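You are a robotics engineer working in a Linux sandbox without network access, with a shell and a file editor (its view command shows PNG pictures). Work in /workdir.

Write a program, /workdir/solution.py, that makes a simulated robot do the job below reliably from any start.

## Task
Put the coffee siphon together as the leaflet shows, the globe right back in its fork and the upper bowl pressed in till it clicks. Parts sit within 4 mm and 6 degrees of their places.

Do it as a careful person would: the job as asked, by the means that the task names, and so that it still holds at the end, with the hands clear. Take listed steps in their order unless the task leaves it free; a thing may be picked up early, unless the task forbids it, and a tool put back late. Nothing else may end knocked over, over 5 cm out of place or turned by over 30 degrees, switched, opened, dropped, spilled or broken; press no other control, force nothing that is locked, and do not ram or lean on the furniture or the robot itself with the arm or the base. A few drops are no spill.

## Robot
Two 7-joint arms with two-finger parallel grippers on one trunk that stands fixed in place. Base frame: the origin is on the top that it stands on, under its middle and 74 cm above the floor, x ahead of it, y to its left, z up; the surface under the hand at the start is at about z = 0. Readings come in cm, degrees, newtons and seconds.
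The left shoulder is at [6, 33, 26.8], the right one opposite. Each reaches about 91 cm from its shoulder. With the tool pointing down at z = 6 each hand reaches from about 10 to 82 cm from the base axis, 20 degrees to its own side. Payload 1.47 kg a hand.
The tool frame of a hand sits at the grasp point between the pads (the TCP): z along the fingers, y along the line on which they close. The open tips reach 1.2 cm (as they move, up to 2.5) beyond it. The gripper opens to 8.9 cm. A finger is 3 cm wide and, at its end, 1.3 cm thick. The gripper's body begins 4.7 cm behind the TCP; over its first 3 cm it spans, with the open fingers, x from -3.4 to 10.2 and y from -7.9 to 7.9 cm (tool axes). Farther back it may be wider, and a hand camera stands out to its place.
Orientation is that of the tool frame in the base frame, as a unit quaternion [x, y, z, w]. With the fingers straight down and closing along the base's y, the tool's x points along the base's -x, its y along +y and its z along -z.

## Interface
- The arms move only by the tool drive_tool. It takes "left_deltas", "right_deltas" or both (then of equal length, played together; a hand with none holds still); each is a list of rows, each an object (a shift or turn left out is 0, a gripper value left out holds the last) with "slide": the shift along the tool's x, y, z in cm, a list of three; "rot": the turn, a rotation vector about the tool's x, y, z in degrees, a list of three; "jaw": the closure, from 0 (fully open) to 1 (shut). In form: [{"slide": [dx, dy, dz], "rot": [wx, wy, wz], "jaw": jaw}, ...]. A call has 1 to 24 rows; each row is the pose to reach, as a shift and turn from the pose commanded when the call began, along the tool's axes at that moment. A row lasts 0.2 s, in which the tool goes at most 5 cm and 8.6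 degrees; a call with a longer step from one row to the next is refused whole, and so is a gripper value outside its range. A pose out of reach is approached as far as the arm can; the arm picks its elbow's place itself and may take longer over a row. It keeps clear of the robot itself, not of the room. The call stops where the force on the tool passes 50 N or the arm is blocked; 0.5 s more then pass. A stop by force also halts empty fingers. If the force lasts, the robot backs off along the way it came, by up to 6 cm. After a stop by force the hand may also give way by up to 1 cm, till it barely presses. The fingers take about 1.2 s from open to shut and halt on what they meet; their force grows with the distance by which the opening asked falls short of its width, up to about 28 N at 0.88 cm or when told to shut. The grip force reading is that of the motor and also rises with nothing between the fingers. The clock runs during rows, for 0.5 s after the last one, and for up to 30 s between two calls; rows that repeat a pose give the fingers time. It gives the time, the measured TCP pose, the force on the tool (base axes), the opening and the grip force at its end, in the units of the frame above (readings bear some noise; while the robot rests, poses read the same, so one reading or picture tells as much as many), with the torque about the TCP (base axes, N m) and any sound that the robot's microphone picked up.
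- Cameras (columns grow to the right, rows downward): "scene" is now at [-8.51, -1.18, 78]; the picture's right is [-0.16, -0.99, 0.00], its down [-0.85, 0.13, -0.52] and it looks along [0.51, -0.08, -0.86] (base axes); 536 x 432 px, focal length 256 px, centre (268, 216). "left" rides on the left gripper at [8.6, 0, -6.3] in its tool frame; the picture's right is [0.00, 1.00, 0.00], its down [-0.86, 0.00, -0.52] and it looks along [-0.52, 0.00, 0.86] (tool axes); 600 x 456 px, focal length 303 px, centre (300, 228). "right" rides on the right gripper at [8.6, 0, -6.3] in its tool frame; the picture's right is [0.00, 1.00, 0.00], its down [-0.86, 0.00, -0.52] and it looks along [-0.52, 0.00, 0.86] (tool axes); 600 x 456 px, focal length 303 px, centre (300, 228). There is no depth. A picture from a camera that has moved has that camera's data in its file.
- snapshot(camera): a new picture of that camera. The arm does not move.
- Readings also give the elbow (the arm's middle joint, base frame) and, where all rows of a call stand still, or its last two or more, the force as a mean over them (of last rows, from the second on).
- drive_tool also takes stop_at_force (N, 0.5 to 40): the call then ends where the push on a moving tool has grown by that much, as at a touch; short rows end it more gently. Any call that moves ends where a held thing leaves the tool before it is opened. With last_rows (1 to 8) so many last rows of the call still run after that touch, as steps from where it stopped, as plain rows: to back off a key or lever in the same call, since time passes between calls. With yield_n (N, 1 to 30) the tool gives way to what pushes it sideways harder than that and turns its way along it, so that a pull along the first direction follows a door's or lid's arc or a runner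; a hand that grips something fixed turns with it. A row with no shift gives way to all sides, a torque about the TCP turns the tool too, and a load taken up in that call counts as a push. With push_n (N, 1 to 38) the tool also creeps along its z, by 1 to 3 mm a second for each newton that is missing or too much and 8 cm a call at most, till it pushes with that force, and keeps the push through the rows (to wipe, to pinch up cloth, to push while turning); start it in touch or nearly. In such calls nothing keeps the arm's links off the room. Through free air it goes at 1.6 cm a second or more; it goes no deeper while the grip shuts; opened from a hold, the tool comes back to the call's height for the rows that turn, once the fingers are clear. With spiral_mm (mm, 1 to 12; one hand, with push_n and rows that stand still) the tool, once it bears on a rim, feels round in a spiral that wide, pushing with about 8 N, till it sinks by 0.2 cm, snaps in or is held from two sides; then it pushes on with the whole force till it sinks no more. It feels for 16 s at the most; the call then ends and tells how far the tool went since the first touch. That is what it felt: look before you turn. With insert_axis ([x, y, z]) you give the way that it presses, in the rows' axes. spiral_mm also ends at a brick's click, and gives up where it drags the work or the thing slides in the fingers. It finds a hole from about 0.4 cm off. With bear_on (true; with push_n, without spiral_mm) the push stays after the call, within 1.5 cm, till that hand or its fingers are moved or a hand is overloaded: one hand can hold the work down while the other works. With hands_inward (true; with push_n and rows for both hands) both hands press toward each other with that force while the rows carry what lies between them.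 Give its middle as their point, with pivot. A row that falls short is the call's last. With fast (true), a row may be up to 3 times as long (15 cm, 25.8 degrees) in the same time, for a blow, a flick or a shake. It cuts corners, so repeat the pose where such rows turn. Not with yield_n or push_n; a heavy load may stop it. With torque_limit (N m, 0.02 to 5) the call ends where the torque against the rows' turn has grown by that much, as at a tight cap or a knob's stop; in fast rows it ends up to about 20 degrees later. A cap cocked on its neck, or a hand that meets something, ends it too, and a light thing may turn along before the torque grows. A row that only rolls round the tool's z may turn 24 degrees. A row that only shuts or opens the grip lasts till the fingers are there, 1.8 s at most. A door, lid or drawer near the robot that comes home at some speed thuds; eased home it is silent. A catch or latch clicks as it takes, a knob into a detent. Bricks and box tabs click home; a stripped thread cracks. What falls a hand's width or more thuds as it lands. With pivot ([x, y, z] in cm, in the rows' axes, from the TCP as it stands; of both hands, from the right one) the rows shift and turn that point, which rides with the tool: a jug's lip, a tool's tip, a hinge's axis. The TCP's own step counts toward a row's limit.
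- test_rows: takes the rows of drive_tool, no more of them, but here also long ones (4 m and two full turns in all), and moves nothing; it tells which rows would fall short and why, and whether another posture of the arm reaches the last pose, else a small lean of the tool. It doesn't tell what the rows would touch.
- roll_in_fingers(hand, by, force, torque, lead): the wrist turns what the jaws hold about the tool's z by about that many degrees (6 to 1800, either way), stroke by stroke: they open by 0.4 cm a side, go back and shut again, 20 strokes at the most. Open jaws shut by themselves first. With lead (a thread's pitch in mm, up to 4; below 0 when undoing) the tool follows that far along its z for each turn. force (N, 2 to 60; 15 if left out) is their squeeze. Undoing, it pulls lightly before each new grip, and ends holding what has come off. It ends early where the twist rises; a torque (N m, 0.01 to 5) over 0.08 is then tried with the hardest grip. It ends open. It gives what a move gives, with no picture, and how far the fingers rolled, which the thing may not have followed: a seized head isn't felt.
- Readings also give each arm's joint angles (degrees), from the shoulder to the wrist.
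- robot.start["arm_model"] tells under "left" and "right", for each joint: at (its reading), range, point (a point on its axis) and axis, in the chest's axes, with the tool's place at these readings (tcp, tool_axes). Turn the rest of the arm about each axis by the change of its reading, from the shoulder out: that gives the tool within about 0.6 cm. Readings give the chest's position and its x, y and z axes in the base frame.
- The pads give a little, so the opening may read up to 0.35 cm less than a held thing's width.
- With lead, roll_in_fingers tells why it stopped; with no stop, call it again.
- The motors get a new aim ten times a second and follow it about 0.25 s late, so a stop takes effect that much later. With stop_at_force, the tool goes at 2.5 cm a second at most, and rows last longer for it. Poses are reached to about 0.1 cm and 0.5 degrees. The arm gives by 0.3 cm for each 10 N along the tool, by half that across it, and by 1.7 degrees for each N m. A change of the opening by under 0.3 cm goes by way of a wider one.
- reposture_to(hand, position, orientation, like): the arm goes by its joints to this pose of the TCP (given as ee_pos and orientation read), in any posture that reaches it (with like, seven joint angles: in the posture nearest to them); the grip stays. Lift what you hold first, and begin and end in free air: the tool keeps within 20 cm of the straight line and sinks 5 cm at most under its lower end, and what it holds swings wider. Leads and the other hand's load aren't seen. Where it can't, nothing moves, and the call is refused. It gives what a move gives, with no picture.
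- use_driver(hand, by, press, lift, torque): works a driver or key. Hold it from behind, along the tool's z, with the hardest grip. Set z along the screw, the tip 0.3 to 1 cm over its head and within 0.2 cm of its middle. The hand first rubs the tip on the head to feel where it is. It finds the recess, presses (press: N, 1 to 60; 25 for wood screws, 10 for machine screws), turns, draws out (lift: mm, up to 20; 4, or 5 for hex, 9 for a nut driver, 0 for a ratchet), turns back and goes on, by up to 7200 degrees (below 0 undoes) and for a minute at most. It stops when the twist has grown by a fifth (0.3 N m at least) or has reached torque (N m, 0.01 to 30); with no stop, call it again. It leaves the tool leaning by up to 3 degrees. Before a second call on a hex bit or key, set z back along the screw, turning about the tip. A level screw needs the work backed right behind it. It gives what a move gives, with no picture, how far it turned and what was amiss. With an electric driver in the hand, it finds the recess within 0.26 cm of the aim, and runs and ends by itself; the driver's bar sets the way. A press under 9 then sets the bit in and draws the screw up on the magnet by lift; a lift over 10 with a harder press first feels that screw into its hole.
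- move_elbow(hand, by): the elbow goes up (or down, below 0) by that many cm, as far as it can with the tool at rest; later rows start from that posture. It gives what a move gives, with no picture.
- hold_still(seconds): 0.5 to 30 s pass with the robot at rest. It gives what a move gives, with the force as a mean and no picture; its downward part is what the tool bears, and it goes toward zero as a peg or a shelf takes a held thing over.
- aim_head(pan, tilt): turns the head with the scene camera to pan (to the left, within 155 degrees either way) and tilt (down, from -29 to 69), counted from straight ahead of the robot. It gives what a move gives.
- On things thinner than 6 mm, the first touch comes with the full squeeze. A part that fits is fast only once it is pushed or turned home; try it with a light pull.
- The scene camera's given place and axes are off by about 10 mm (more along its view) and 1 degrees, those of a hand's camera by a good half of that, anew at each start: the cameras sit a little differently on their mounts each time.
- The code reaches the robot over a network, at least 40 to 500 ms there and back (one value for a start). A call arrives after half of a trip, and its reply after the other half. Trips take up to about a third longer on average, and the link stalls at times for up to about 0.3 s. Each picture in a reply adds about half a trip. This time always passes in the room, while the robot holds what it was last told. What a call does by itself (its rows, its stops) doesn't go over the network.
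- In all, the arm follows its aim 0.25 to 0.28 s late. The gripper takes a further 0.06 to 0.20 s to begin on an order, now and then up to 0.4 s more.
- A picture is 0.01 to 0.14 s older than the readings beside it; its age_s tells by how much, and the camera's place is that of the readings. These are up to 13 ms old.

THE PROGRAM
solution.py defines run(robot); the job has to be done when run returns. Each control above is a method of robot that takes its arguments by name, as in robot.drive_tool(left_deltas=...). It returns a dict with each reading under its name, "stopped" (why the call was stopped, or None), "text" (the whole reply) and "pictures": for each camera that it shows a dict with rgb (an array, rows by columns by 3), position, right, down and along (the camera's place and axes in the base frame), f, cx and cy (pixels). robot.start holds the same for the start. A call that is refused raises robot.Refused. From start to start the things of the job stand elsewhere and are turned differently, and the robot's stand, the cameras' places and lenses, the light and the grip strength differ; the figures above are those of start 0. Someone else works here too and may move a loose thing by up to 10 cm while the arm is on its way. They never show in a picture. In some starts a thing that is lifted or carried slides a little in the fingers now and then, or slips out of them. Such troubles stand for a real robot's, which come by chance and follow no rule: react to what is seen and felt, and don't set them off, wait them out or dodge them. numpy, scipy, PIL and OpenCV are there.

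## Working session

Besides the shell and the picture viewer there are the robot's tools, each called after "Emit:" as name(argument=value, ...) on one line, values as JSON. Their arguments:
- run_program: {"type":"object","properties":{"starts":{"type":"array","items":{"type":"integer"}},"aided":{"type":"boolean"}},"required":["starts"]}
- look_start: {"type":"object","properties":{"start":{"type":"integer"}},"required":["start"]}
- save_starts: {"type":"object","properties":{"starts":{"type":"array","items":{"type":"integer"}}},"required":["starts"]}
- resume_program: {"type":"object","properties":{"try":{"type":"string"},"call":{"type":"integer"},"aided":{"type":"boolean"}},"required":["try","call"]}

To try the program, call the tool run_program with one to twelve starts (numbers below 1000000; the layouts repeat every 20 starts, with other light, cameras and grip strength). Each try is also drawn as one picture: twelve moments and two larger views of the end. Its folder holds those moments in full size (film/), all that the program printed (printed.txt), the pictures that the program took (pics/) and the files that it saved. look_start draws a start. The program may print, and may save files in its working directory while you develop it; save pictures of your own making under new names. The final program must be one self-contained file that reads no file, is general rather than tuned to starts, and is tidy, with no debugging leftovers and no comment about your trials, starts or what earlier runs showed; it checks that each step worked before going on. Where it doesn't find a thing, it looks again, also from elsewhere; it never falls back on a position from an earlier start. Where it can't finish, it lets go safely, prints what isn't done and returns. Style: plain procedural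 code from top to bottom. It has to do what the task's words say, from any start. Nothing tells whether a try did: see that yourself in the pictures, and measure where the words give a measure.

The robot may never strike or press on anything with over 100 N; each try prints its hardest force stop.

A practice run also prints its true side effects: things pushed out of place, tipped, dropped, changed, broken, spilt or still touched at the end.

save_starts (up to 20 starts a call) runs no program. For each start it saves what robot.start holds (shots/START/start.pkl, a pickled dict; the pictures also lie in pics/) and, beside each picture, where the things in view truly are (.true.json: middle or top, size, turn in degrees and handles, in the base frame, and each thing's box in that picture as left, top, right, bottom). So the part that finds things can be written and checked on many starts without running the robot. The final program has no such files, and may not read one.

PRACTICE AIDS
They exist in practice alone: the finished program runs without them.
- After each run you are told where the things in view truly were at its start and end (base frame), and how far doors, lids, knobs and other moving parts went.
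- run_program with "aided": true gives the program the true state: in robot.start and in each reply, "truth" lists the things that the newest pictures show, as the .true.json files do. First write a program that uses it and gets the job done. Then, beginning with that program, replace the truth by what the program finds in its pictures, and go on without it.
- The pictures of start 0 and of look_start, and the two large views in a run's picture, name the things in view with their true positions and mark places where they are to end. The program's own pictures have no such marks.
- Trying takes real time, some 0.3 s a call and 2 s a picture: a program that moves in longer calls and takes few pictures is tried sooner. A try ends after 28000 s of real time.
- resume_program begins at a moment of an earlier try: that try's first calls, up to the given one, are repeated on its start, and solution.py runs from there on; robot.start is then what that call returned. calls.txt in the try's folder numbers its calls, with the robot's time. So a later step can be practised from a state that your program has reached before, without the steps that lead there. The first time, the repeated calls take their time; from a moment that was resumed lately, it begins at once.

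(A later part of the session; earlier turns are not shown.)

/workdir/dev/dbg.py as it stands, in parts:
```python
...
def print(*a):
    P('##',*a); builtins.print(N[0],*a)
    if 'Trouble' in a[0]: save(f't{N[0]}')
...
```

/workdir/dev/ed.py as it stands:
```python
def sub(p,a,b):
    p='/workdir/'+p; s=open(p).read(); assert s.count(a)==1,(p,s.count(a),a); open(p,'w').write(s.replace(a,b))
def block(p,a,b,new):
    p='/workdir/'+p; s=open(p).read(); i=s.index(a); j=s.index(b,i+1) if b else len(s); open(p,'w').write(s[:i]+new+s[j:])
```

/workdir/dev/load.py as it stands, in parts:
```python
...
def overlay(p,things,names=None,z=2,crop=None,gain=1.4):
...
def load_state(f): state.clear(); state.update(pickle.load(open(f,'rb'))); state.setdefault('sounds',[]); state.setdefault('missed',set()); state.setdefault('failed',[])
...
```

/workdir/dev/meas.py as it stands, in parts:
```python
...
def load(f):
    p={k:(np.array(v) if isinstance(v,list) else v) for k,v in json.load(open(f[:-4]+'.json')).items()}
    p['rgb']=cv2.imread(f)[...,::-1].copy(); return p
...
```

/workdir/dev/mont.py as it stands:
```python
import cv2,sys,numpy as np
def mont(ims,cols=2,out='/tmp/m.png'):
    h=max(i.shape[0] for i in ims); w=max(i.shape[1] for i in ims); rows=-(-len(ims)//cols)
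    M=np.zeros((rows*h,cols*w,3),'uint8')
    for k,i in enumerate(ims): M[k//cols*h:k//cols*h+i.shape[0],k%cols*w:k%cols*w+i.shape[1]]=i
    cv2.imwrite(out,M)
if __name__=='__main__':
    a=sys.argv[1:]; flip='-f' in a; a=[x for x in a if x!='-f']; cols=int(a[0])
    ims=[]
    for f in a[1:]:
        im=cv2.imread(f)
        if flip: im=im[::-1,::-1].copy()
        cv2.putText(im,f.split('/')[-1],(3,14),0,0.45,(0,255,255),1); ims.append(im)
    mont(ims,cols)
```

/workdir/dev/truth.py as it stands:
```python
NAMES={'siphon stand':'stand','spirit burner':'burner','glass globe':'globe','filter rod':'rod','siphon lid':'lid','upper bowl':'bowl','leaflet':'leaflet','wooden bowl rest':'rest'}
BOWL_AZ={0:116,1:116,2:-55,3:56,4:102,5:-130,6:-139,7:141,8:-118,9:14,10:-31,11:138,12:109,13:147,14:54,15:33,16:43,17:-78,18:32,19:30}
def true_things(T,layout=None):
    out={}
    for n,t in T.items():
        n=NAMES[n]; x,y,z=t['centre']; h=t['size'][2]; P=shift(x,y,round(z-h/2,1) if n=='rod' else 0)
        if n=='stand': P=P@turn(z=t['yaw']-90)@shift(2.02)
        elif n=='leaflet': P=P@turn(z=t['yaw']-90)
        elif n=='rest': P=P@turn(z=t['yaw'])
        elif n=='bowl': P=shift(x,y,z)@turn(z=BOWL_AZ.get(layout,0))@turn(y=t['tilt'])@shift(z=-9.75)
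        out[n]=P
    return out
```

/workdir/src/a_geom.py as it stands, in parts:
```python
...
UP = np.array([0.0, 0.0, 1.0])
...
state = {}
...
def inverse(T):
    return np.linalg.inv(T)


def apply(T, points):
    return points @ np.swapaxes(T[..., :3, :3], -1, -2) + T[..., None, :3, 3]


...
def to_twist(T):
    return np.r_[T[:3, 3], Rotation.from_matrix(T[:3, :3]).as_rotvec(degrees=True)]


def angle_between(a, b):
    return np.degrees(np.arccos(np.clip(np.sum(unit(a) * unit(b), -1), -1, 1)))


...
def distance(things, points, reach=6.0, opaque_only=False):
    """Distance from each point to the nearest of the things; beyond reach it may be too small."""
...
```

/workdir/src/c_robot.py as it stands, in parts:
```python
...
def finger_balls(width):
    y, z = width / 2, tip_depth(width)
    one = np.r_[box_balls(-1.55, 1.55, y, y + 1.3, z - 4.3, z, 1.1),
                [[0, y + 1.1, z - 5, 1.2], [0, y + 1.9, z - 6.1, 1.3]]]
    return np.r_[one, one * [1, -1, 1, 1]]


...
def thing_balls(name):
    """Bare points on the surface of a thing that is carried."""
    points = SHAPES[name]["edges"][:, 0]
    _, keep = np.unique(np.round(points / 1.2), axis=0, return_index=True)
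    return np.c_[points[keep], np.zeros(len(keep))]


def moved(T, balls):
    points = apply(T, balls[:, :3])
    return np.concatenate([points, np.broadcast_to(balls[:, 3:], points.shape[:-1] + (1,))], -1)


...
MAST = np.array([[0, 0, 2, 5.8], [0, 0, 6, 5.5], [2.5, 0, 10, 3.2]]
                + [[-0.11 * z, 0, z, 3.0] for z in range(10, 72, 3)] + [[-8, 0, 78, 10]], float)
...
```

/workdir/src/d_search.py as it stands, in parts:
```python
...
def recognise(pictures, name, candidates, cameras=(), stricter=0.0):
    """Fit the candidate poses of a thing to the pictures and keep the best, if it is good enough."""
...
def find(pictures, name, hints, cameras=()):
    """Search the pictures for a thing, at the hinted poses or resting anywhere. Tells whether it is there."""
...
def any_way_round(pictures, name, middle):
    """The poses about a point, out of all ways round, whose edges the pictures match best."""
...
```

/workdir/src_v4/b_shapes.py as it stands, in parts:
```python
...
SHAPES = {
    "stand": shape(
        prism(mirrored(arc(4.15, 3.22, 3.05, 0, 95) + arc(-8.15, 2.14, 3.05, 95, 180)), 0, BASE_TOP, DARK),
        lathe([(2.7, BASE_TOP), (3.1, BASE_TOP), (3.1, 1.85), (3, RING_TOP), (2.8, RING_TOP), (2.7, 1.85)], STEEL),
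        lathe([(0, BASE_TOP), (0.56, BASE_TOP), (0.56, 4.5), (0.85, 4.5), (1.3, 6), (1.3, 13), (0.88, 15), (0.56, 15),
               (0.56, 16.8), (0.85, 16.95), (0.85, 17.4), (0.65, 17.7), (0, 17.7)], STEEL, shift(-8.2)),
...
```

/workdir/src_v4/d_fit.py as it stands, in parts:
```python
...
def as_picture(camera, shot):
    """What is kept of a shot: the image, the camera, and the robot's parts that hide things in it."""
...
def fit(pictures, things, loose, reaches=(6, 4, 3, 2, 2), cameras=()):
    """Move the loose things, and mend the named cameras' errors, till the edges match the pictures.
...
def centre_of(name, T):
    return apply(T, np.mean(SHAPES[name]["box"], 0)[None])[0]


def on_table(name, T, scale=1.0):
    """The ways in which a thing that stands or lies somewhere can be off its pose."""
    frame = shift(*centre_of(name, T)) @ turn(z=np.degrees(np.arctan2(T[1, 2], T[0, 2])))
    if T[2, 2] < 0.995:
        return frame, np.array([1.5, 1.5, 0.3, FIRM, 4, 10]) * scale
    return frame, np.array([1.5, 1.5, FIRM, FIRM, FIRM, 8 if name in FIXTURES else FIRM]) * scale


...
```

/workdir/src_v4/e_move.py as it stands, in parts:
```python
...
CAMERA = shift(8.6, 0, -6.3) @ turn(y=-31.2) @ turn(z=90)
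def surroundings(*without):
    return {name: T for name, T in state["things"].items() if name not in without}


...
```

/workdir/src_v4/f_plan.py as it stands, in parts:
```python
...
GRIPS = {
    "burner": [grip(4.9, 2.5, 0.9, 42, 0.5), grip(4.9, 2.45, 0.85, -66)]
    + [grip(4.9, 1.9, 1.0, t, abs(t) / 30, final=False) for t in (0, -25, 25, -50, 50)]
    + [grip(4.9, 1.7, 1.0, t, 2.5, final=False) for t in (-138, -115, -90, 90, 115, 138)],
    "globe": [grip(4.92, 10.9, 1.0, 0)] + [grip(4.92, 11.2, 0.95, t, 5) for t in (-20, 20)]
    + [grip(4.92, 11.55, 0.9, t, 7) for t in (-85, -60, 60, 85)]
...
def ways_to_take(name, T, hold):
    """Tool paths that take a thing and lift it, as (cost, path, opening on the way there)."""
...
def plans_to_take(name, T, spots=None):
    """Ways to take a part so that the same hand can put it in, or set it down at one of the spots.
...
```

```bash
cd /workdir; grep -n aim_head runs/026_start123/calls.txt | tr '\n' ';'; ls runs/026_start123/pics | head -8; cat runs/026_start123/pics/321_scene.json; echo; python3 - <<'E'
import json,glob,numpy as np
for f in sorted(glob.glob('/workdir/runs/026_start123/pics/*.json')):
    d=json.load(open(f)); n=f.split('/')[-1][:-5]
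    if 150<int(n[:3])<470:
        k=d.get('camera',d); p=np.array(k['position']); a=np.array(k['along']); 
        r=np.array([22.5,13.3,12.1])-p; print(n,p.round(0),'miss',np.linalg.norm(np.cross(r,a)).round(1), d.get('time_s'))
E
```

```text
8:8 16.8 s aim_head;84:84 149.7 s aim_head;243:243 390.6 s aim_head;300:300 503.9 s aim_head;433:433 748.4 s aim_head;478:478 846.7 s aim_head;522:522 940.2 s aim_head;568:568 1040.5 s aim_head;000_left.json
000_left.png
000_right.json
000_right.png
000_scene.json
000_scene.png
012_scene.json
012_scene.png
{"position": [-8.87, 0.01, 77.59], "right": [0.0013, -1.0, 0.0], "down": [-0.8834, -0.0012, -0.4686], "along": [0.4686, 0.0006, -0.8834], "f": 247.2, "cx": 268.0, "cy": 216.0, "age_s": 0.07}
154_left [ 31. -16.   5.] miss 12.7 None
156_right [ 53. -29.  23.] miss 37.1 None
167_left [ 27. -11.   5.] miss 12.9 None
169_right [ 53. -29.  23.] miss 37.1 None
172_scene [-9.  0. 78.] miss 13.6 None
175_scene [-9.  0. 78.] miss 13.6 None
180_scene [-9.  0. 78.] miss 13.6 None
186_right [ 48. -38.  25.] miss 53.9 None
189_right [ 48. -38.  22.] miss 54.2 None
195_scene [-9.  0. 78.] miss 13.6 None
199_right [ 31. -27.  29.] miss 30.3 None
201_scene [-9.  0. 78.] miss 13.6 None
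211_left [25. -3. 25.] miss 17.7 None
213_scene [-9.  0. 78.] miss 13.6 None
219_left [60. -3. 27.] miss 37.2 None
228_right [ 36. -34.  26.] miss 38.5 None
230_left [60. -3. 27.] miss 37.2 None
238_right [ 36. -34.  33.] miss 36.1 None
240_left [60. -3. 27.] miss 37.2 None
243_scene [-9.  0. 78.] miss 13.6 None
247_scene [-9.  0. 78.] miss 13.6 None
250_scene [-9.  0. 78.] miss 13.6 None
257_left [35.  2. 18.] miss 17.6 None
260_left [35.  2. 15.] miss 17.2 None
266_scene [-9.  0. 78.] miss 13.6 None
267_scene [-9.  0. 78.] miss 13.6 None
268_left [36.  3. 20.] miss 17.4 None
269_right [ 23. -63.  54.] miss 64.0 None
274_scene [-9.  0. 78.] miss 13.6 None
276_left [36.  3. 42.] miss 21.0 None
278_right [ 23. -63.  54.] miss 64.0 None
284_right [ 41. -13.  52.] miss 30.3 None
288_right [ 50. -30.  52.] miss 40.4 None
293_right [ 69. -36.  37.] miss 36.6 None
302_right [40. 13. 29.] miss 0.2 None
310_right [ 30. -26.  25.] miss 0.2 None
317_right [ 53. -13.  25.] miss 0.2 None
321_scene [-9.  0. 78.] miss 13.6 None
329_scene [-9.  0. 78.] miss 13.6 None
334_scene [-9.  0. 78.] miss 13.6 None
336_left [23. 63. 55.] miss 38.6 None
338_right [ 23. -63.  54.] miss 64.1 None
344_left [41. 13. 52.] miss 26.7 None
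348_left [50. 30. 53.] miss 22.6 None
353_left [38. 11. 50.] miss 11.1 None
360_left [18. -8. 42.] miss 33.5 None
367_right [ 41. -13.  52.] miss 30.2 None
371_right [ 50. -30.  52.] miss 40.6 None
377_right [ 38. -12.  50.] miss 15.9 None
381_right [ 20. -59.  42.] miss 38.1 None
385_right [53. -9. 25.] miss 25.8 None
390_right [34. 13. 25.] miss 14.0 None
393_right [19. 10. 25.] miss 10.7 None
397_scene [-9.  0. 78.] miss 13.6 None
403_right [47.  0. 13.] miss 24.5 None
406_right [45. -0.  9.] miss 25.1 None
411_scene [-9.  0. 78.] miss 13.6 None
416_right [ 39. -26.  48.] miss 25.8 None
418_scene [-9.  0. 78.] miss 13.6 None
424_left [35. -5. 31.] miss 28.6 None
426_scene [-9.  0. 78.] miss 13.6 None
433_left [ 18. -26.  31.] miss 41.5 None
440_right [ 39. -25.  38.] miss 31.2 None
442_left [ 18. -25.  31.] miss 41.5 None
457_right [ 40. -31.  40.] miss 35.4 None
459_left [ 18. -25.  31.] miss 41.5 None
461_scene [-9.  0. 78.] miss 13.6 None
466_scene [-9.  0. 78.] miss 13.6 None
```

```bash
cd /workdir; cat > dev/t_123.py <<'E'
exec(open('/workdir/dev/load.py').read())
fs=sorted(glob.glob('runs/027_start123/state_*.pkl'),key=lambda f:int(f.split('_')[-1][:-4].lstrip('t'))); load_state(fs[-2])
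def pic(n):
    d=json.load(open(f'runs/026_start123/pics/{n}.json')); d['rgb']=cv2.imread(f'runs/026_start123/pics/{n}.png')[...,::-1].copy(); cam=n.split('_')[1]
    p=as_picture(cam,d); p['rgb']=d['rgb']
    p['hiding']=np.r_[MAST[:-7], moved(p['pose']@inverse(CAMERA),finger_balls(8.9)[finger_balls(8.9)[:,3]>0]+[0,0,0,.35])] if cam!='scene' else MAST[:-7]*[1,1,1,.7]
    return p
TH=state['things']; print({n:centre_of(n,T) for n,T in TH.items()})
over=[pic(n) for n in ('274_scene','276_left','278_right','284_right','288_right','293_right')]
close=[pic(n) for n in ('302_right','310_right','317_right')]
state['things']={k:TH[k] for k in ('rest','leaflet')}
old=TH['rest']
print(recognise(over,'rest',[old]),centre_of('rest',state['things']['rest']),to_twist(state['things']['rest'])[5])
print(find(over,'rod',[TH['rod']]),centre_of('rod',state['things']['rod']),angle_between(state['things']['rod'][:3,2],UP))
T=state['things']['rod']; m=centre_of('rod',T)
print(recognise(close,'rod',[T]+any_way_round(close,'rod',m),stricter=.08),centre_of('rod',state['things']['rod']),angle_between(state['things']['rod'][:3,2],UP))
print('in rest',inverse(state['things']['rest'])@state['things']['rod'])
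ims=[overlay(p,state['things'],['rest','rod'],z=2,crop=(m-[0,0,3],220)) for p in close]+[overlay(p,state['things'],['rest','rod'],z=3,crop=(m-[0,0,3],220)) for p in over[::2]]
cv2.imwrite('/tmp/a.png',np.vstack([np.hstack(ims[:3]),np.hstack(ims[3:6])]))
state['things']={**TH,**state['things']}; print(len(plans_to_take('rod',state['things']['rod'])))
E
OMP_NUM_THREADS=1 python3 dev/t_123.py
```

```text
{'stand': array([ 35.9 , -24.03,   8.81]), 'rest': array([26.24,  9.94,  5.2 ]), 'leaflet': array([ 39.07, -55.68,  13.28]), 'burner': array([ 34.73, -22.41,   3.66]), 'lid': array([ 49.73, -18.56,   1.55]), 'globe': array([ 34.77, -22.4 ,  12.47]), 'bowl': array([ 34.77, -22.4 ,  18.31]), 'rod': array([23.82, 13.65, 12.05])}Traceback (most recent call last):
  File "/workdir/dev/t_123.py", line 13, in <module>
    print(recognise(over,'rest',[old]),centre_of('rest',state['things']['rest']),to_twist(state['things']['rest'])[5])
                                                        ~~~~~~~~~~~~~~~^^^^^^^^
KeyError: 'rest'
```

View /tmp/a.png

```text
The path /tmp/a.png does not exist. Please provide a valid path.
```

```bash
cd /workdir; cat > /tmp/x.py <<'E'
s=open('/workdir/dev/t_123.py').read(); exec(s[:s.index("print(recognise(over")])
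for p in over:
    th,su=fit([p],{'rest':old},{'rest':on_table('rest',old,2)},(10,7,5,3,2,2)); print(p['camera'],su,centre_of('rest',th['rest']),to_twist(th['rest'])[5])
th,su=fit(over,{'rest':old},{'rest':on_table('rest',old,2)},(10,7,5,3,2,2)); print(su,centre_of('rest',th['rest']),to_twist(th['rest'])[5])
m=centre_of('rest',old)
ims=[overlay(p,TH,['rest','rod'],z=2,crop=(m,220)) for p in close]+[overlay(p,TH,['rest','rod'],z=3,crop=(m,220)) for p in over]
cv2.imwrite('/tmp/a.png',np.vstack([np.hstack(ims[:3]),np.hstack(ims[3:6]),np.hstack(ims[6:9])]))
E
OMP_NUM_THREADS=1 python3 /tmp/x.py
```

```text
{'stand': array([ 35.9 , -24.03,   8.81]), 'rest': array([26.24,  9.94,  5.2 ]), 'leaflet': array([ 39.07, -55.68,  13.28]), 'burner': array([ 34.73, -22.41,   3.66]), 'lid': array([ 49.73, -18.56,   1.55]), 'globe': array([ 34.77, -22.4 ,  12.47]), 'bowl': array([ 34.77, -22.4 ,  18.31]), 'rod': array([23.82, 13.65, 12.05])}
scene {'rest': (np.float64(0.727582638334004), np.float64(112.82466075159479))} [25.43  9.71  5.2 ] 128.07658467191115
left {'rest': (np.float64(0.2803446147490456), np.float64(299.20432270496656))} [26.16  9.69  5.2 ] 125.76687507101026
right {'rest': (0.0, 0)} [26.24  9.94  5.2 ] 122.97311871280627
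right {'rest': (np.float64(0.25865957663536554), np.float64(168.6356195500017))} [26.08  9.95  5.2 ] 122.54896004034569
right {'rest': (np.float64(0.7432130577730504), np.float64(206.70976533716754))} [25.44  9.77  5.2 ] 127.35698514233232
right {'rest': (np.float64(0.7669800444015499), np.float64(164.69449140629365))} [25.52  9.79  5.2 ] 127.87232647219317
{'rest': (np.float64(0.40612053282316346), np.float64(906.0169238387998))} [25.62  9.85  5.2 ] 126.47307176688443
```

View /tmp/a.png

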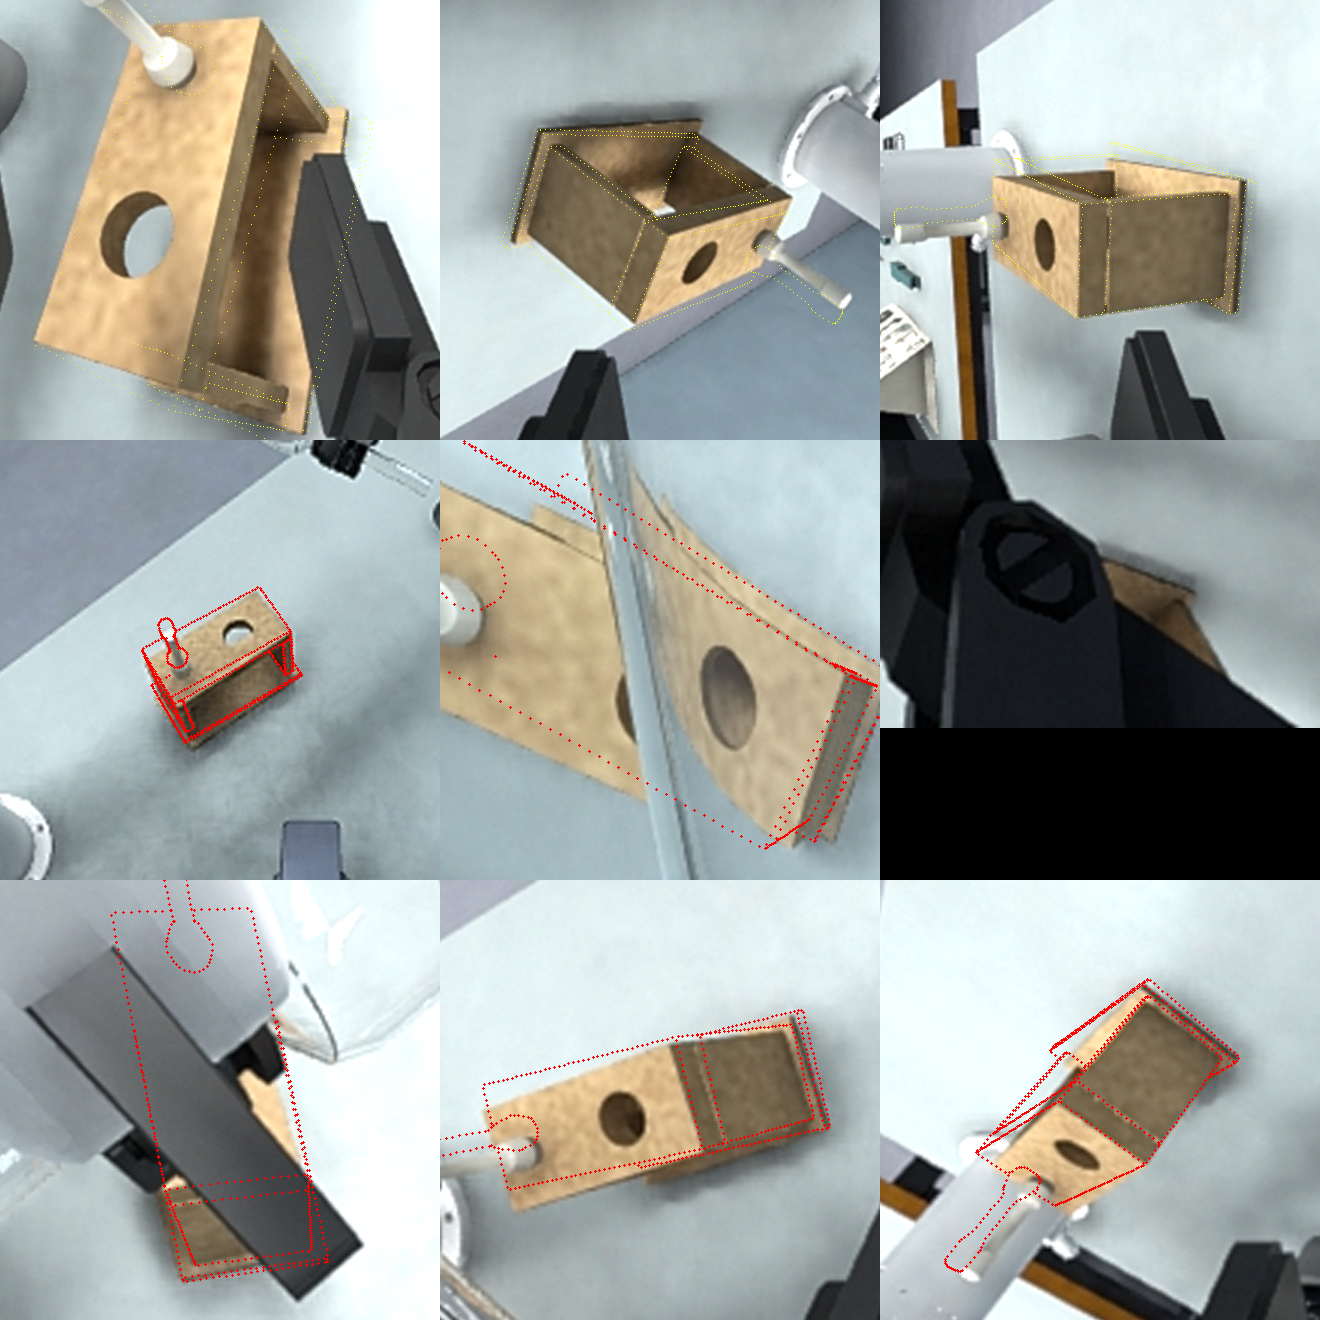

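```bash
cd /workdir; cat > /tmp/x.py <<'E'
s=open('/workdir/dev/t_123.py').read(); exec(s[:s.index("print(recognise(over")])
for n in ('243_scene','247_scene','250_scene','257_left','260_left','266_scene','267_scene','274_scene'):
    p=pic(n); th,su=fit([p],{'rest':old},{'rest':on_table('rest',old,2)},(10,7,5,3,2,2)); print(n,su,centre_of('rest',th['rest']),to_twist(th['rest'])[5])
new=fit(over[4:],{'rest':old},{'rest':on_table('rest',old,2)},(10,7,5,3,2,2))[0]['rest']
for tag,rest in (('none',{}),('old',{'rest':old}),('new',{'rest':new})):
    state['things']={'leaflet':TH['leaflet'],**rest}
    r=find(over,'rod',[TH['rod']]); T=state['things'].get('rod',TH['rod']); m=centre_of('rod',T); print(tag,'find',r,m,angle_between(T[:3,2],UP))
    r=recognise(close,'rod',[T]+any_way_round(close,'rod',m),stricter=.08); T=state['things'].get('rod',TH['rod']); print('  close',r,centre_of('rod',T),angle_between(T[:3,2],UP))
    state['things']={**TH,'rest':new,'rod':T}; print('  plans',len(plans_to_take('rod',T)))
ims=[cv2.imread(f'runs/026_start123/pics/{n}.png')[:432,:536] for n in ('250_scene','257_left','260_left','266_scene','268_left','274_scene')]
cv2.imwrite('/tmp/a.png',np.vstack([np.hstack(ims[:3]),np.hstack(ims[3:6])]))
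E
OMP_NUM_THREADS=1 python3 /tmp/x.py; sed -n 218,246p runs/026_start123/calls.txt | tr '\n' ';'
```

```text
{'stand': array([ 35.9 , -24.03,   8.81]), 'rest': array([26.24,  9.94,  5.2 ]), 'leaflet': array([ 39.07, -55.68,  13.28]), 'burner': array([ 34.73, -22.41,   3.66]), 'lid': array([ 49.73, -18.56,   1.55]), 'globe': array([ 34.77, -22.4 ,  12.47]), 'bowl': array([ 34.77, -22.4 ,  18.31]), 'rod': array([23.82, 13.65, 12.05])}
243_scene {'rest': (np.float64(0.6947169256599539), np.float64(112.84021631208428))} [25.41  9.71  5.2 ] 127.80009855597326
247_scene {'rest': (np.float64(0.6883919388982201), np.float64(112.83869184598517))} [25.41  9.72  5.2 ] 127.88548038558775
250_scene {'rest': (np.float64(0.6944447081431399), np.float64(112.83612426303131))} [25.41  9.71  5.2 ] 127.93783753397975
257_left {'rest': (np.float64(0.9188980146389862), np.float64(193.8501879452807))} [25.36  9.73  5.2 ] 127.8593622308638
260_left {'rest': (np.float64(0.9012134717180432), np.float64(166.2316811659021))} [25.36  9.76  5.2 ] 127.94722244361414
266_scene {'rest': (np.float64(0.7058010435613061), np.float64(112.82209616553378))} [25.43  9.72  5.2 ] 128.29454599758944
267_scene {'rest': (np.float64(0.7088753845362716), np.float64(112.8227179202616))} [25.43  9.72  5.2 ] 128.33251458876995
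274_scene {'rest': (np.float64(0.727582638334004), np.float64(112.82466075159479))} [25.43  9.71  5.2 ] 128.07658467191115
none find False [23.82 13.65 12.05] 1.631132260876835e-05
  close False [23.82 13.65 12.05] 1.631132260876835e-05
  plans 3
old find False [23.82 13.65 12.05] 1.631132260876835e-05
  close True [22.76 13.24 12.05] 1.4738418260860163e-05
  plans 3
new find True [22.57 13.15 12.05] 1.8879790668529747e-05
  close True [22.67 13.25 11.91] 0.22819167401903417
  plans 0
218 347.6 s hold_still;219 347.8 s snapshot;220 349.8 s reposture_to;221 355.5 s hold_still;222 355.7 s snapshot;223 357.1 s drive_tool;224 359.3 s reposture_to;225 361.8 s reposture_to;226 364.3 s reposture_to;227 366.8 s reposture_to;228 368.0 s hold_still;229 368.2 s snapshot;230 370.5 s drive_tool;231 371.7 s hold_still;232 371.9 s snapshot;233 375.0 s drive_tool;234 376.5 s drive_tool;235 381.1 s drive_tool;236 382.3 s hold_still;237 382.5 s snapshot;238 383.0 s snapshot;239 383.3 s snapshot;240 383.6 s snapshot;241 387.4 s drive_tool;242 389.4 s drive_tool;243 390.6 s aim_head;244 391.8 s hold_still;245 392.0 s snapshot;246 393.3 s hold_still;
```

View /tmp/a.png

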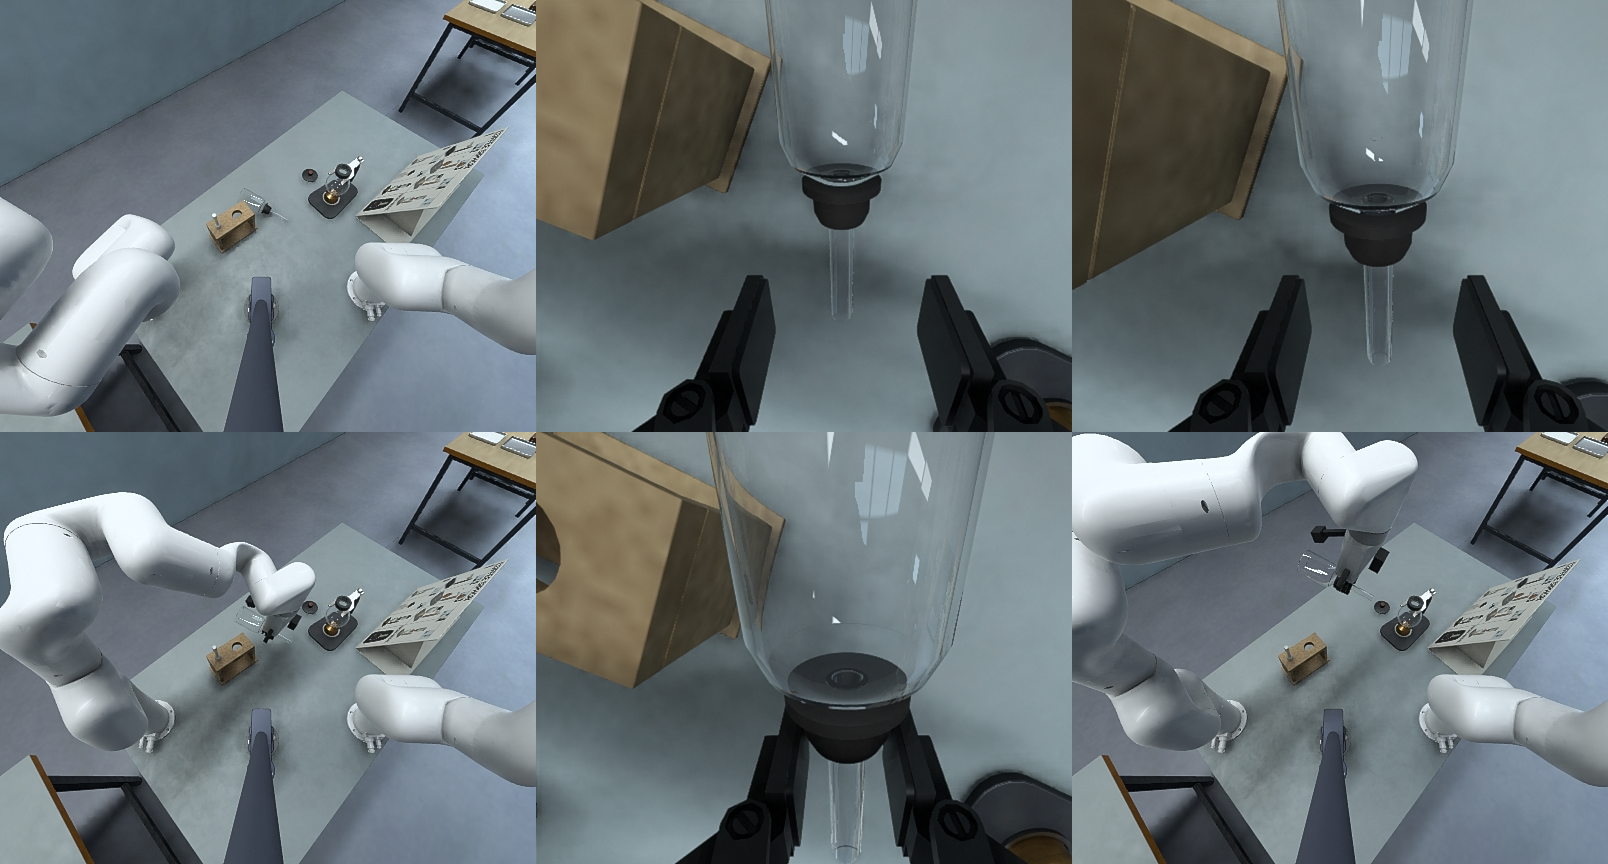

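```bash
cd /workdir; cat > /tmp/x.py <<'E'
s=open('/workdir/dev/t_123.py').read(); exec(s[:s.index("print(recognise(over")])
for f in sorted(glob.glob('runs/026_start123/pics/*_scene.png'))[1:]:
    n=f.split('/')[-1][:-4]
    if int(n[:3])>245: break
    p=pic(n); th,su=fit([p],{'rest':old},{'rest':on_table('rest',old,2)},(10,7,5,3,2,2)); print(n,np.round(su['rest'],2),centre_of('rest',th['rest']),to_twist(th['rest'])[5].round(1))
new=fit(over[4:],{'rest':old},{'rest':on_table('rest',old,2)},(10,7,5,3,2,2))[0]['rest']
state['things']={'leaflet':TH['leaflet'],'rest':new}
r=find(over,'rod',[TH['rod']]); T=state['things'].get('rod',TH['rod']); m=centre_of('rod',T)
r=recognise(close,'rod',[T]+any_way_round(close,'rod',m),stricter=.08); T=state['things']['rod']; print(T)
state['things']={**TH,'rest':new,'rod':T}
print([len(ways_to_take('rod',T,h)) for h in GRIPS['rod']])
load=thing_balls('rod'); things=surroundings('rod')
at_first = np.minimum(distance(things, apply(T, load[:, :3])) - 0.15, 0.4); print(at_first, apply(T, load[:, :3])[:,2])
E
OMP_NUM_THREADS=1 python3 /tmp/x.py
```

```text
{'stand': array([ 35.9 , -24.03,   8.81]), 'rest': array([26.24,  9.94,  5.2 ]), 'leaflet': array([ 39.07, -55.68,  13.28]), 'burner': array([ 34.73, -22.41,   3.66]), 'lid': array([ 49.73, -18.56,   1.55]), 'globe': array([ 34.77, -22.4 ,  12.47]), 'bowl': array([ 34.77, -22.4 ,  18.31]), 'rod': array([23.82, 13.65, 12.05])}
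012_scene [  0.71 113.28] [26.25  9.99  5.2 ] 122.7
057_scene [  0.71 113.53] [26.24 10.    5.2 ] 122.6
073_scene [  0.7  113.55] [26.22  9.99  5.2 ] 122.4
081_scene [  0.71 113.54] [26.24  9.97  5.2 ] 122.3
089_scene [  0.71 113.54] [26.24  9.97  5.2 ] 122.4
104_scene [  0.7  113.55] [26.22  9.99  5.2 ] 122.4
124_scene [  0.71 113.55] [26.22  9.99  5.2 ] 122.3
135_scene [  0.72 113.54] [26.25 10.01  5.2 ] 122.4
142_scene [  0.71 113.55] [26.24 10.02  5.2 ] 122.1
172_scene [  0.72 113.53] [26.25 10.    5.2 ] 122.4
175_scene [  0.71 113.54] [26.25 10.01  5.2 ] 122.3
180_scene [  0.72 113.28] [26.25  9.98  5.2 ] 122.7
195_scene [  0.69 113.28] [26.24  9.97  5.2 ] 122.8
201_scene [  0.71 113.28] [26.24  9.98  5.2 ] 122.8
213_scene [  0.66 112.82] [25.45  9.67  5.2 ] 127.5
243_scene [  0.69 112.84] [25.41  9.71  5.2 ] 127.8
[[ 1.    0.   -0.   22.69]
 [ 0.    1.    0.   13.25]
 [ 0.   -0.    1.    5.76]
 [ 0.    0.    0.    1.  ]]
[0, 0, 0, 0, 0, 0, 0, 0, 0, 0, 0, 0, 0, 0, 0]
[ 0.06  0.4  -0.14  0.4   0.4   0.4   0.06  0.4  -0.14  0.4   0.4   0.4   0.4   0.4   0.4  -0.55 -0.46  0.4   0.4   0.4   0.4   0.4   0.4  -0.14  0.4   0.4   0.4   0.07
  0.4  -0.13  0.4   0.4   0.4   0.06  0.4 ] [10.61 11.23 10.41 11.23 16.21 17.3  10.61 11.23 10.41 11.23 16.21 17.3   5.76  6.63  7.67  9.05 10.09 11.9  12.44 13.81 14.88 16.21 17.3  10.41 11.23 16.21 17.3  10.62
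 11.23 10.42 11.23 16.21 17.3  10.61 11.23]
```

```bash
cd /workdir; python3 - <<'E'
exec(open('dev/ed.py').read())
sub('src/f_plan.py','''    at_first = np.minimum(distance(things, apply(T, load[:, :3])) - 0.15, 0.4)
    floor = -3.0 if at_first.min() < -0.6 and T[2, 2] > 0.8 else np.minimum(at_first, 0.4)
''','''    in_a_hole = T[2, 2] > 0.8 and distance(things, apply(T, SHAPES[name]["edges"][:, 0])).min() < -0.45
    floor = -3.0 if in_a_hole else np.minimum(distance(things, apply(T, load[:, :3])) - 0.15, 0.4)
''')
E
cat dev/ev3.py; OMP_NUM_THREADS=1 python3 dev/ev3.py 'runs/027_*'; grep -i -E "lean|touch|POSTURE|REFUSED" runs/027_*/log.txt | cut -c1-230; awk '{n=substr($1,2)+0} n>380 && n<560' runs/027_start147/log.txt | cut -c1-250
```

```text
exec(open('/workdir/dev/load.py').read())
# report unexpected small moves of things that are not being handled
for d in sorted(glob.glob(sys.argv[1])):
    L=pickle.load(open(d+'/log.pkl','rb')); last={}; handled=set()
    for k,l in enumerate(L):
        cur=l['held'] and l['held'][1]
        for n,t in l['truth'].items():
            c=np.array(t['centre'])
            if n in last and n!=cur and n not in handled and np.linalg.norm(c-last[n])>.19 and n not in l['done']: print(d[-12:],k,'held',cur,'done',len(l['done']),n,c-last[n])
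            last[n]=c
        if cur: handled={cur}
        elif k and not L[k-1]['held'] and not L[k-2]['held'] and not L[k-3]['held']: handled=set()
027_start134 27 held None done 1 globe [-0.1  0.3  0. ]
027_start135 10 held None done 0 stand [ 7.2 -6.3  0. ]
027_start135 66 held None done 2 rod [0.8 0.4 0. ]
027_start135 66 held None done 2 bowl [-0.2 -0.3 -0.2]
027_start135 66 held None done 2 rest [1.  0.7 0. ]
027_start135 83 held bowl done 2 rod [0.2 0.2 0. ]
027_start135 83 held bowl done 2 rest [0.2 0.2 0. ]
027_start135 84 held None done 2 rod [0.2 0.2 0. ]
027_start135 84 held None done 2 rest [0.3 0.2 0. ]
027_start136 15 held burner done 0 stand [-9.8 -1.3  0. ]
027_start140 35 held None done 1 bowl [0.3 0.1 0. ]
027_start140 42 held bowl done 2 rod [0.3 0.2 0. ]
027_start140 42 held bowl done 2 rest [0.3 0.3 0. ]
027_start140 47 held None done 2 bowl [-2.2 -1.   0. ]
027_start147 12 held None done 0 burner [ 0.6 -0.5  0. ]
027_start147 44 held globe done 1 bowl [0.3 0.4 0. ]
runs/027_start123/log.txt:[79 t146 p17] POSTURE off right [ 50. -34.  27. 110.  96. -52. 167.] [ 67. -54.   2. 127. -91.  45. -21.]
runs/027_start123/log.txt:[388 t625 p85] REFUSED right [-11.  16.  38.  99. 108. -12. -86.] [ -8. -10.  27. 112.  56.  40. -83.] sink 0.0 dev 6.1 self 18.0 [ 70.91 -16.19  34.17] [57.6  -5.05 44.94]  it found no way there; nothing
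runs/027_start123/log.txt:[388 t625 p85] REFUSED right [-11.  16.  38.  99. 108. -12. -86.] [-10.   3.  33. 105.  82.  14. -85.] sink 0.0 dev 1.6 self 18.0 [ 70.91 -16.19  34.17] [67.6  -8.77 44.55]  it found no way there; nothing
runs/027_start123/log.txt:[408 t657 p89] POSTURE off left [ -17.  -61.    7.  134. -150.  -50.   75.] [ 56. -87.  -7. 157. -50.  65. -33.]
runs/027_start135/log.txt:[390 t664 p84] REFUSED left [ 36. -25.   3. 118.  20.  63. -78.] [  61.   20.   16.  109.    2.   58. -134.] sink 0.0 dev 4.3 self 1.7 [35.81 -0.01 43.24] [ 16.28 -17.    12.36]  it found no way there; no
runs/027_start135/log.txt:[423 t727 p89] REFUSED left [109. -20. -63. 136. -37.   4.  34.] [ 78.  -2. -31. 124. -40. -13.  33.] sink 0.0 dev 2.2 self 17.9 [42.01 -9.26 32.14] [ 42.3  -17.55  40.58]  it found no way there; nothing 
runs/027_start135/log.txt:[528 t875 p120] POSTURE off left [106. -46.   9. 126. 119. -53. 153.] [ 89. -71.  -1. 149. -46.  33. -51.]
runs/027_start135/log.txt:[529 t879 p120] POSTURE off left [ 55. -46.  12. 124. 175.  -8.  19.] [ 85. -43.   7. 140.  73. -29. 119.]
runs/027_start135/log.txt:[596 t979 p139] POSTURE off left [115.  48. -88. 140. -25. -78.  88.] [ 14.  10.  34. 145. -17. -60.  32.]
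runs/027_start136/log.txt:[261 t533 p61] REFUSED left [  4.  22.  39. 104. -67. -14.  58.] [   6.   21.   44.  111. -103.  -57.   58.] sink 0.0 dev 3.8 self 10.0 [ 51.36 -19.6   37.33] [ 21.51 -17.19  37.02]  it found no way there
runs/027_start136/log.txt:[348 t684 p81] POSTURE off left [ 45. -56. -14. 138. -68. -10.   1.] [ 63. -60. -19. 134. -93.   4.  18.]
runs/027_start137/log.txt:[178 t261 p46] POSTURE off left [ 10. -69.  -1. 164.   0.  18. -36.] [ 36. -73. -22. 160. -55.  31.   3.]
runs/027_start138/log.txt:[132 t200 p30] REFUSED right [ 92. -27. -40. 138. 114. -21. 144.] [ 89. -34. -45. 139.  59.  18. 141.] sink 0.0 dev 3.1 self 16.1 [43.51 -6.15 27.97] [42.31  2.04 37.44]  it found no way there; nothing mo
runs/027_start139/log.txt:[59 t118 p13] REFUSED right [ 18. -13.   1. 120.  66. -11.  -8.] [ 48. -23. -24. 120. 115. -47. -72.] sink 0.0 dev 4.2 self 13.1 [ 63.46 -25.21  52.12] [ 51.44 -37.6   43.44]  it found no way there; nothi
runs/027_start143/log.txt:[366 t606 p80] REFUSED right [  49.   18.  -41.  101. -100.  -13.  -62.] [ 45.  -8. -27. 112. -54.  39. -65.] sink 0.0 dev 5.6 self 17.9 [68.46 -7.91 33.08] [ 64.14 -23.13  43.63]  it found no way there; 
runs/027_start143/log.txt:[366 t606 p80] REFUSED right [  49.   18.  -41.  101. -100.  -13.  -62.] [ 47.   5. -34. 106. -77.  13. -64.] sink 0.0 dev 1.4 self 17.9 [68.46 -7.91 33.08] [ 70.02 -15.31  42.71]  it found no way there; 
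runs/027_start143/log.txt:[384 t636 p84] POSTURE off left [ 109.  -57.    1.  150.  105.  -69. -169.] [ 81. -91.  -8. 165. -62.  48. -24.]
runs/027_start147/log.txt:[166 t319 p34] POSTURE off left [ -4. -14.  -6. 113. -85. -38. -60.] [ 81. -38. -39. 112. 104. -20.  93.]
runs/027_start147/log.txt:[419 t709 p99] REFUSED left [143.  26.   4.  99. -58. 113.  76.] [148.  18. -21.  92. -44.  93.  27.] sink 0.0 dev 0.6 self 3.9 [-15.28  -7.32  26.85] [-10.59 -15.35  31.66]  it found no way there; nothin
runs/027_start147/log.txt:[420 t711 p99] REFUSED left [143.  22.  -6.  96. -52. 104.  52.] [148.  18. -21.  92. -44.  93.  27.] sink 0.0 dev 0.2 self 3.9 [-12.91 -11.13  28.54] [-10.59 -15.35  31.66]  it found no way there; nothin
runs/027_start147/log.txt:[421 t712 p99] REFUSED left [142.  20.  -9.  94. -49. 100.  40.] [148.  18. -21.  92. -44.  93.  27.] sink 0.0 dev 0.1 self 3.9 [-11.78 -13.15  30.01] [-10.59 -15.35  31.66]  it found no way there; nothin
runs/027_start147/log.txt:[421 t712 p99] REFUSED left [142.  20.  -9.  94. -49. 100.  40.] [131.  18.  -1.  92. -48.  97.  30.] sink 0.0 dev 0.1 self 2.6 [-11.78 -13.15  30.01] [-10.59 -15.35  31.66]  it found no way there; nothin
runs/027_start147/log.txt:[421 t712 p99] REFUSED left [142.  20.  -9.  94. -49. 100.  40.] [139.  51. -24.  69. -42. 112.  49.] sink 0.0 dev 0.4 self 1.4 [-11.78 -13.15  30.01] [ -4.92 -18.24  23.41]  it found no way there; nothin
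runs/027_start147/log.txt:[421 t712 p99] REFUSED left [142.  20.  -9.  94. -49. 100.  40.] [141.  36. -16.  81. -45. 106.  44.] sink 0.0 dev 0.1 self 2.5 [-11.78 -13.15  30.01] [ -8.   -16.32  26.52]  it found no way there; nothin
runs/027_start147/log.txt:[421 t712 p99] REFUSED left [142.  20.  -9.  94. -49. 100.  40.] [148.  18. -21.  92. -44.  93.  27.] sink 0.0 dev 0.1 self 3.9 [-11.78 -13.15  30.01] [-10.59 -15.35  31.66]  it found no way there; nothin
runs/027_start147/log.txt:[457 t792 p114] REFUSED left [136.  16.   0.  85. -35. 100. -21.] [144.  -6.  -6. 117. -26.  93. -67.] sink 0.0 dev 0.4 self 4.1 [-18.09 -10.08  33.85] [-12.53   1.82  27.83]  it found no way there; nothi
runs/027_start147/log.txt:[457 t792 p114] REFUSED left [136.  16.   0.  85. -35. 100. -21.] [140.   5.  -3. 101. -30.  97. -44.] sink 0.0 dev 0.1 self 4.3 [-18.09 -10.08  33.85] [-15.67  -4.34  31.35]  it found no way there; nothi
runs/027_start147/log.txt:[458 t793 p114] REFUSED left [135.  10.   2.  93. -33.  99. -32.] [140.   5.  -3. 101. -30.  97. -44.] sink 0.0 dev 0.0 self 4.3 [-16.98  -7.24  32.76] [-15.67  -4.34  31.35]  it found no way there; nothi
runs/027_start147/log.txt:[585 t984 p139] POSTURE off left [ -30.   34. -142.  146. -103.  146.   51.] [135. -43.  48. 145. -96. 135.  53.]
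runs/027_start147/log.txt:[615 t1033 p146] POSTURE off left [ -62.  -23.   36.   95. -116.  -33.  175.] [ 32. -29. -27. 118. -65.  11.  96.]
runs/027_start147/log.txt:[697 t1165 p165] POSTURE off left [  34.  -54.   14.  133. -130.  -70.   26.] [  93.  -77.    3.  156.    4.   52. -101.]
[398 t673 p93]   measure True 3 bowl:0.64/275 globe:0.78/142 slid [ 0.15 -0.08 -0.17  1.92] host [-0.16 -0.15 -0.02] err[ 0.   -0.11 -0.07] tilt 1.9/1
[404 t683 p93]   insert False w5.93 g26.2 F[-0.3, 0.1, -1.0] M[-0.01, -0.02, -0.01] z26.53 off [ 0.18 -0.21  2.73 -0.34 -0.44]
[414 t704 p97]   brought 0.4 15 w5.93 g26.3 F[-0.4, -0.2, -1.0] M[0.03, -0.01, -0.01] z36.75
[419 t709 p99] REFUSED left [143.  26.   4.  99. -58. 113.  76.] [148.  18. -21.  92. -44.  93.  27.] sink 0.0 dev 0.6 self 3.9 [-15.28  -7.32  26.85] [-10.59 -15.35  31.66]  it found no way there; nothing moved
[420 t711 p99] REFUSED left [143.  22.  -6.  96. -52. 104.  52.] [148.  18. -21.  92. -44.  93.  27.] sink 0.0 dev 0.2 self 3.9 [-12.91 -11.13  28.54] [-10.59 -15.35  31.66]  it found no way there; nothing moved
[421 t712 p99] REFUSED left [142.  20.  -9.  94. -49. 100.  40.] [148.  18. -21.  92. -44.  93.  27.] sink 0.0 dev 0.1 self 3.9 [-11.78 -13.15  30.01] [-10.59 -15.35  31.66]  it found no way there; nothing moved
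[421 t712 p99] REFUSED left [142.  20.  -9.  94. -49. 100.  40.] [131.  18.  -1.  92. -48.  97.  30.] sink 0.0 dev 0.1 self 2.6 [-11.78 -13.15  30.01] [-10.59 -15.35  31.66]  it found no way there; nothing moved
[421 t712 p99] REFUSED left [142.  20.  -9.  94. -49. 100.  40.] [139.  51. -24.  69. -42. 112.  49.] sink 0.0 dev 0.4 self 1.4 [-11.78 -13.15  30.01] [ -4.92 -18.24  23.41]  it found no way there; nothing moved
[421 t712 p99] REFUSED left [142.  20.  -9.  94. -49. 100.  40.] [141.  36. -16.  81. -45. 106.  44.] sink 0.0 dev 0.1 self 2.5 [-11.78 -13.15  30.01] [ -8.   -16.32  26.52]  it found no way there; nothing moved
[421 t712 p99] REFUSED left [142.  20.  -9.  94. -49. 100.  40.] [148.  18. -21.  92. -44.  93.  27.] sink 0.0 dev 0.1 self 3.9 [-11.78 -13.15  30.01] [-10.59 -15.35  31.66]  it found no way there; nothing moved
[439 t740 p107]   seems_gone rod ['left'] rod:0.02/45 err[ 0.08 -0.01 -0.05] tilt 0.0/0
[442 t740 p110]   seems_gone rod ['scene', 'left', 'right'] rod:0.00/0 err[ 0.08 -0.01 -0.05] tilt 0.0/0
[442 t740 p110] ## Trouble: the rod is not where it was.
[456 t777 p114]   recognise stand True 1 stand:0.74/763
[456 t777 p114]   recognise rest True 1 rest:0.57/338
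[456 t777 p114]   recognise leaflet True 1 leaflet:0.69/838
[456 t777 p114]   in_place burner True 4 burner:0.60/129 [-0.14 -0.05  0.09] 2.8 err[-0.22 -0.09  0.16] tilt 2.8/0
[456 t777 p114]   in_place globe True 4 globe:0.79/214 [-0.16  0.02 -0.  ] 0.9 err[-0.04 -0.11  0.07] tilt 0.9/0
[456 t777 p114]   recognise lid False 1 lid:0.79/19
[456 t777 p114]   recognise lid False 7 lid:0.67/30
[456 t777 p114]   recognise rod False 2 rod:0.44/10
[456 t777 p114]   recognise rod True 7 rod:0.49/54
[457 t792 p114] REFUSED left [136.  16.   0.  85. -35. 100. -21.] [144.  -6.  -6. 117. -26.  93. -67.] sink 0.0 dev 0.4 self 4.1 [-18.09 -10.08  33.85] [-12.53   1.82  27.83]  it found no way there; nothing moved
[457 t792 p114] REFUSED left [136.  16.   0.  85. -35. 100. -21.] [140.   5.  -3. 101. -30.  97. -44.] sink 0.0 dev 0.1 self 4.3 [-18.09 -10.08  33.85] [-15.67  -4.34  31.35]  it found no way there; nothing moved
[458 t793 p114] REFUSED left [135.  10.   2.  93. -33.  99. -32.] [140.   5.  -3. 101. -30.  97. -44.] sink 0.0 dev 0.0 self 4.3 [-16.98  -7.24  32.76] [-15.67  -4.34  31.35]  it found no way there; nothing moved
[478 t821 p117]   recognise lid True 5 lid:0.87/167
[478 t821 p117]   examined lid [7.9  8.84 1.66] lid:0.87/167 err[ 0.   -0.06  0.06] tilt 0.3/0 [7.9, 8.9, 1.6]
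[500 t859 p120]   recognise rod False 5 rod:0.35/119
[520 t896 p123]   recognise rod True 5 rod:0.29/182
[520 t896 p123]   examined rod [ 28.16 -31.43  12.1 ] rod:0.29/182 err[-0.04 -0.03 -0.  ] tilt 0.3/0 [28.2, -31.4, 12.1]
[520 t896 p123] survey ['burner', 'globe'] stand[  6.2 -12.6   8.9]@0 rest[ 26.7 -27.3   5.2]@0 leaflet[48.9 14.1 13.3]@0 lid[7.9 8.8 1.7]@0 burner[  8.2 -12.6   3.8]@0 globe[  8.1 -12.6  12.6]@0 bowl[  8.  -12.7  40.4]@0 rod[ 28.2 -31.4  12.1]@0 rea
[523 t902 p124]   brought 0.0 0 w5.93 g25.7 F[0.1, -0.1, -1.5] M[0.02, -0.01, -0.02] z36.72
[542 t928 p130]   measure True 3 bowl:0.71/206 globe:0.80/171 slid [-0.23 -0.05  0.32  0.29] host [ 0.03  0.03 -0.04] err[ 0.23 -0.16 -0.16] tilt 0.3/1
[550 t938 p132]   measure True 2 bowl:0.69/181 globe:0.55/144 slid [0.   0.   0.01 0.14] host [-0.02 -0.01  0.02] err[ 0.26 -0.13 -0.2 ] tilt 0.2/1
[554 t943 p132]     drive_tool right w5.93 g25.9 F[0.9, 0.1, -0.1] M[-0.05, -0.11, 0.04] z25.07 stopped in row 9 (right hand): the force on the tool changed by as much as was asked; the  []
[556 t946 p132]     drive_tool right w5.93 g25.3 F[2.1, -0.8, 0.3] M[-0.01, -0.15, -0.01] z25.07 None []
[557 t947 p132]     drive_tool right w5.93 g25.3 F[2.6, -1.6, 2.0] M[-0.07, -0.16, 0.01] z25.03 None []
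[558 t948 p132]     drive_tool right w5.93 g25.0 F[2.2, -0.5, 0.0] M[-0.03, -0.15, -0.02] z24.71 None []
[559 t949 p132]     drive_tool right w5.93 g25.5 F[3.4, -2.0, -0.1] M[-0.08, -0.17, 0.02] z24.73 None []
```

```bash
cd /workdir; sed -n 176,200p runs/026_start123/calls.txt | tr '\n' ';'; python3 - <<'E'
import cv2,numpy as np
r='/workdir/runs/026_start123/'
ims=[cv2.resize(cv2.imread(r+n),(536,432)) for n in ('pics/201_scene.png','film/04_299s.png','pics/211_left.png','pics/213_scene.png')]
cv2.imwrite('/tmp/a.png',np.vstack([np.hstack(ims[:2]),np.hstack(ims[2:])]))
E
```

```text
176 283.3 s snapshot;177 285.5 s reposture_to;178 288.2 s reposture_to;179 291.5 s reposture_to;180 295.1 s reposture_to;181 296.7 s reposture_to;182 298.5 s reposture_to;183 300.3 s reposture_to;184 301.5 s hold_still;185 301.7 s snapshot;186 303.3 s hold_still;187 303.5 s snapshot;188 304.9 s reposture_to;189 306.7 s reposture_to;190 308.5 s reposture_to;191 310.3 s reposture_to;192 311.5 s hold_still;193 311.7 s snapshot;194 314.0 s drive_tool;195 316.2 s drive_tool;196 317.1 s drive_tool;197 318.1 s drive_tool;198 319.0 s drive_tool;199 322.7 s drive_tool;200 323.9 s hold_still;
```

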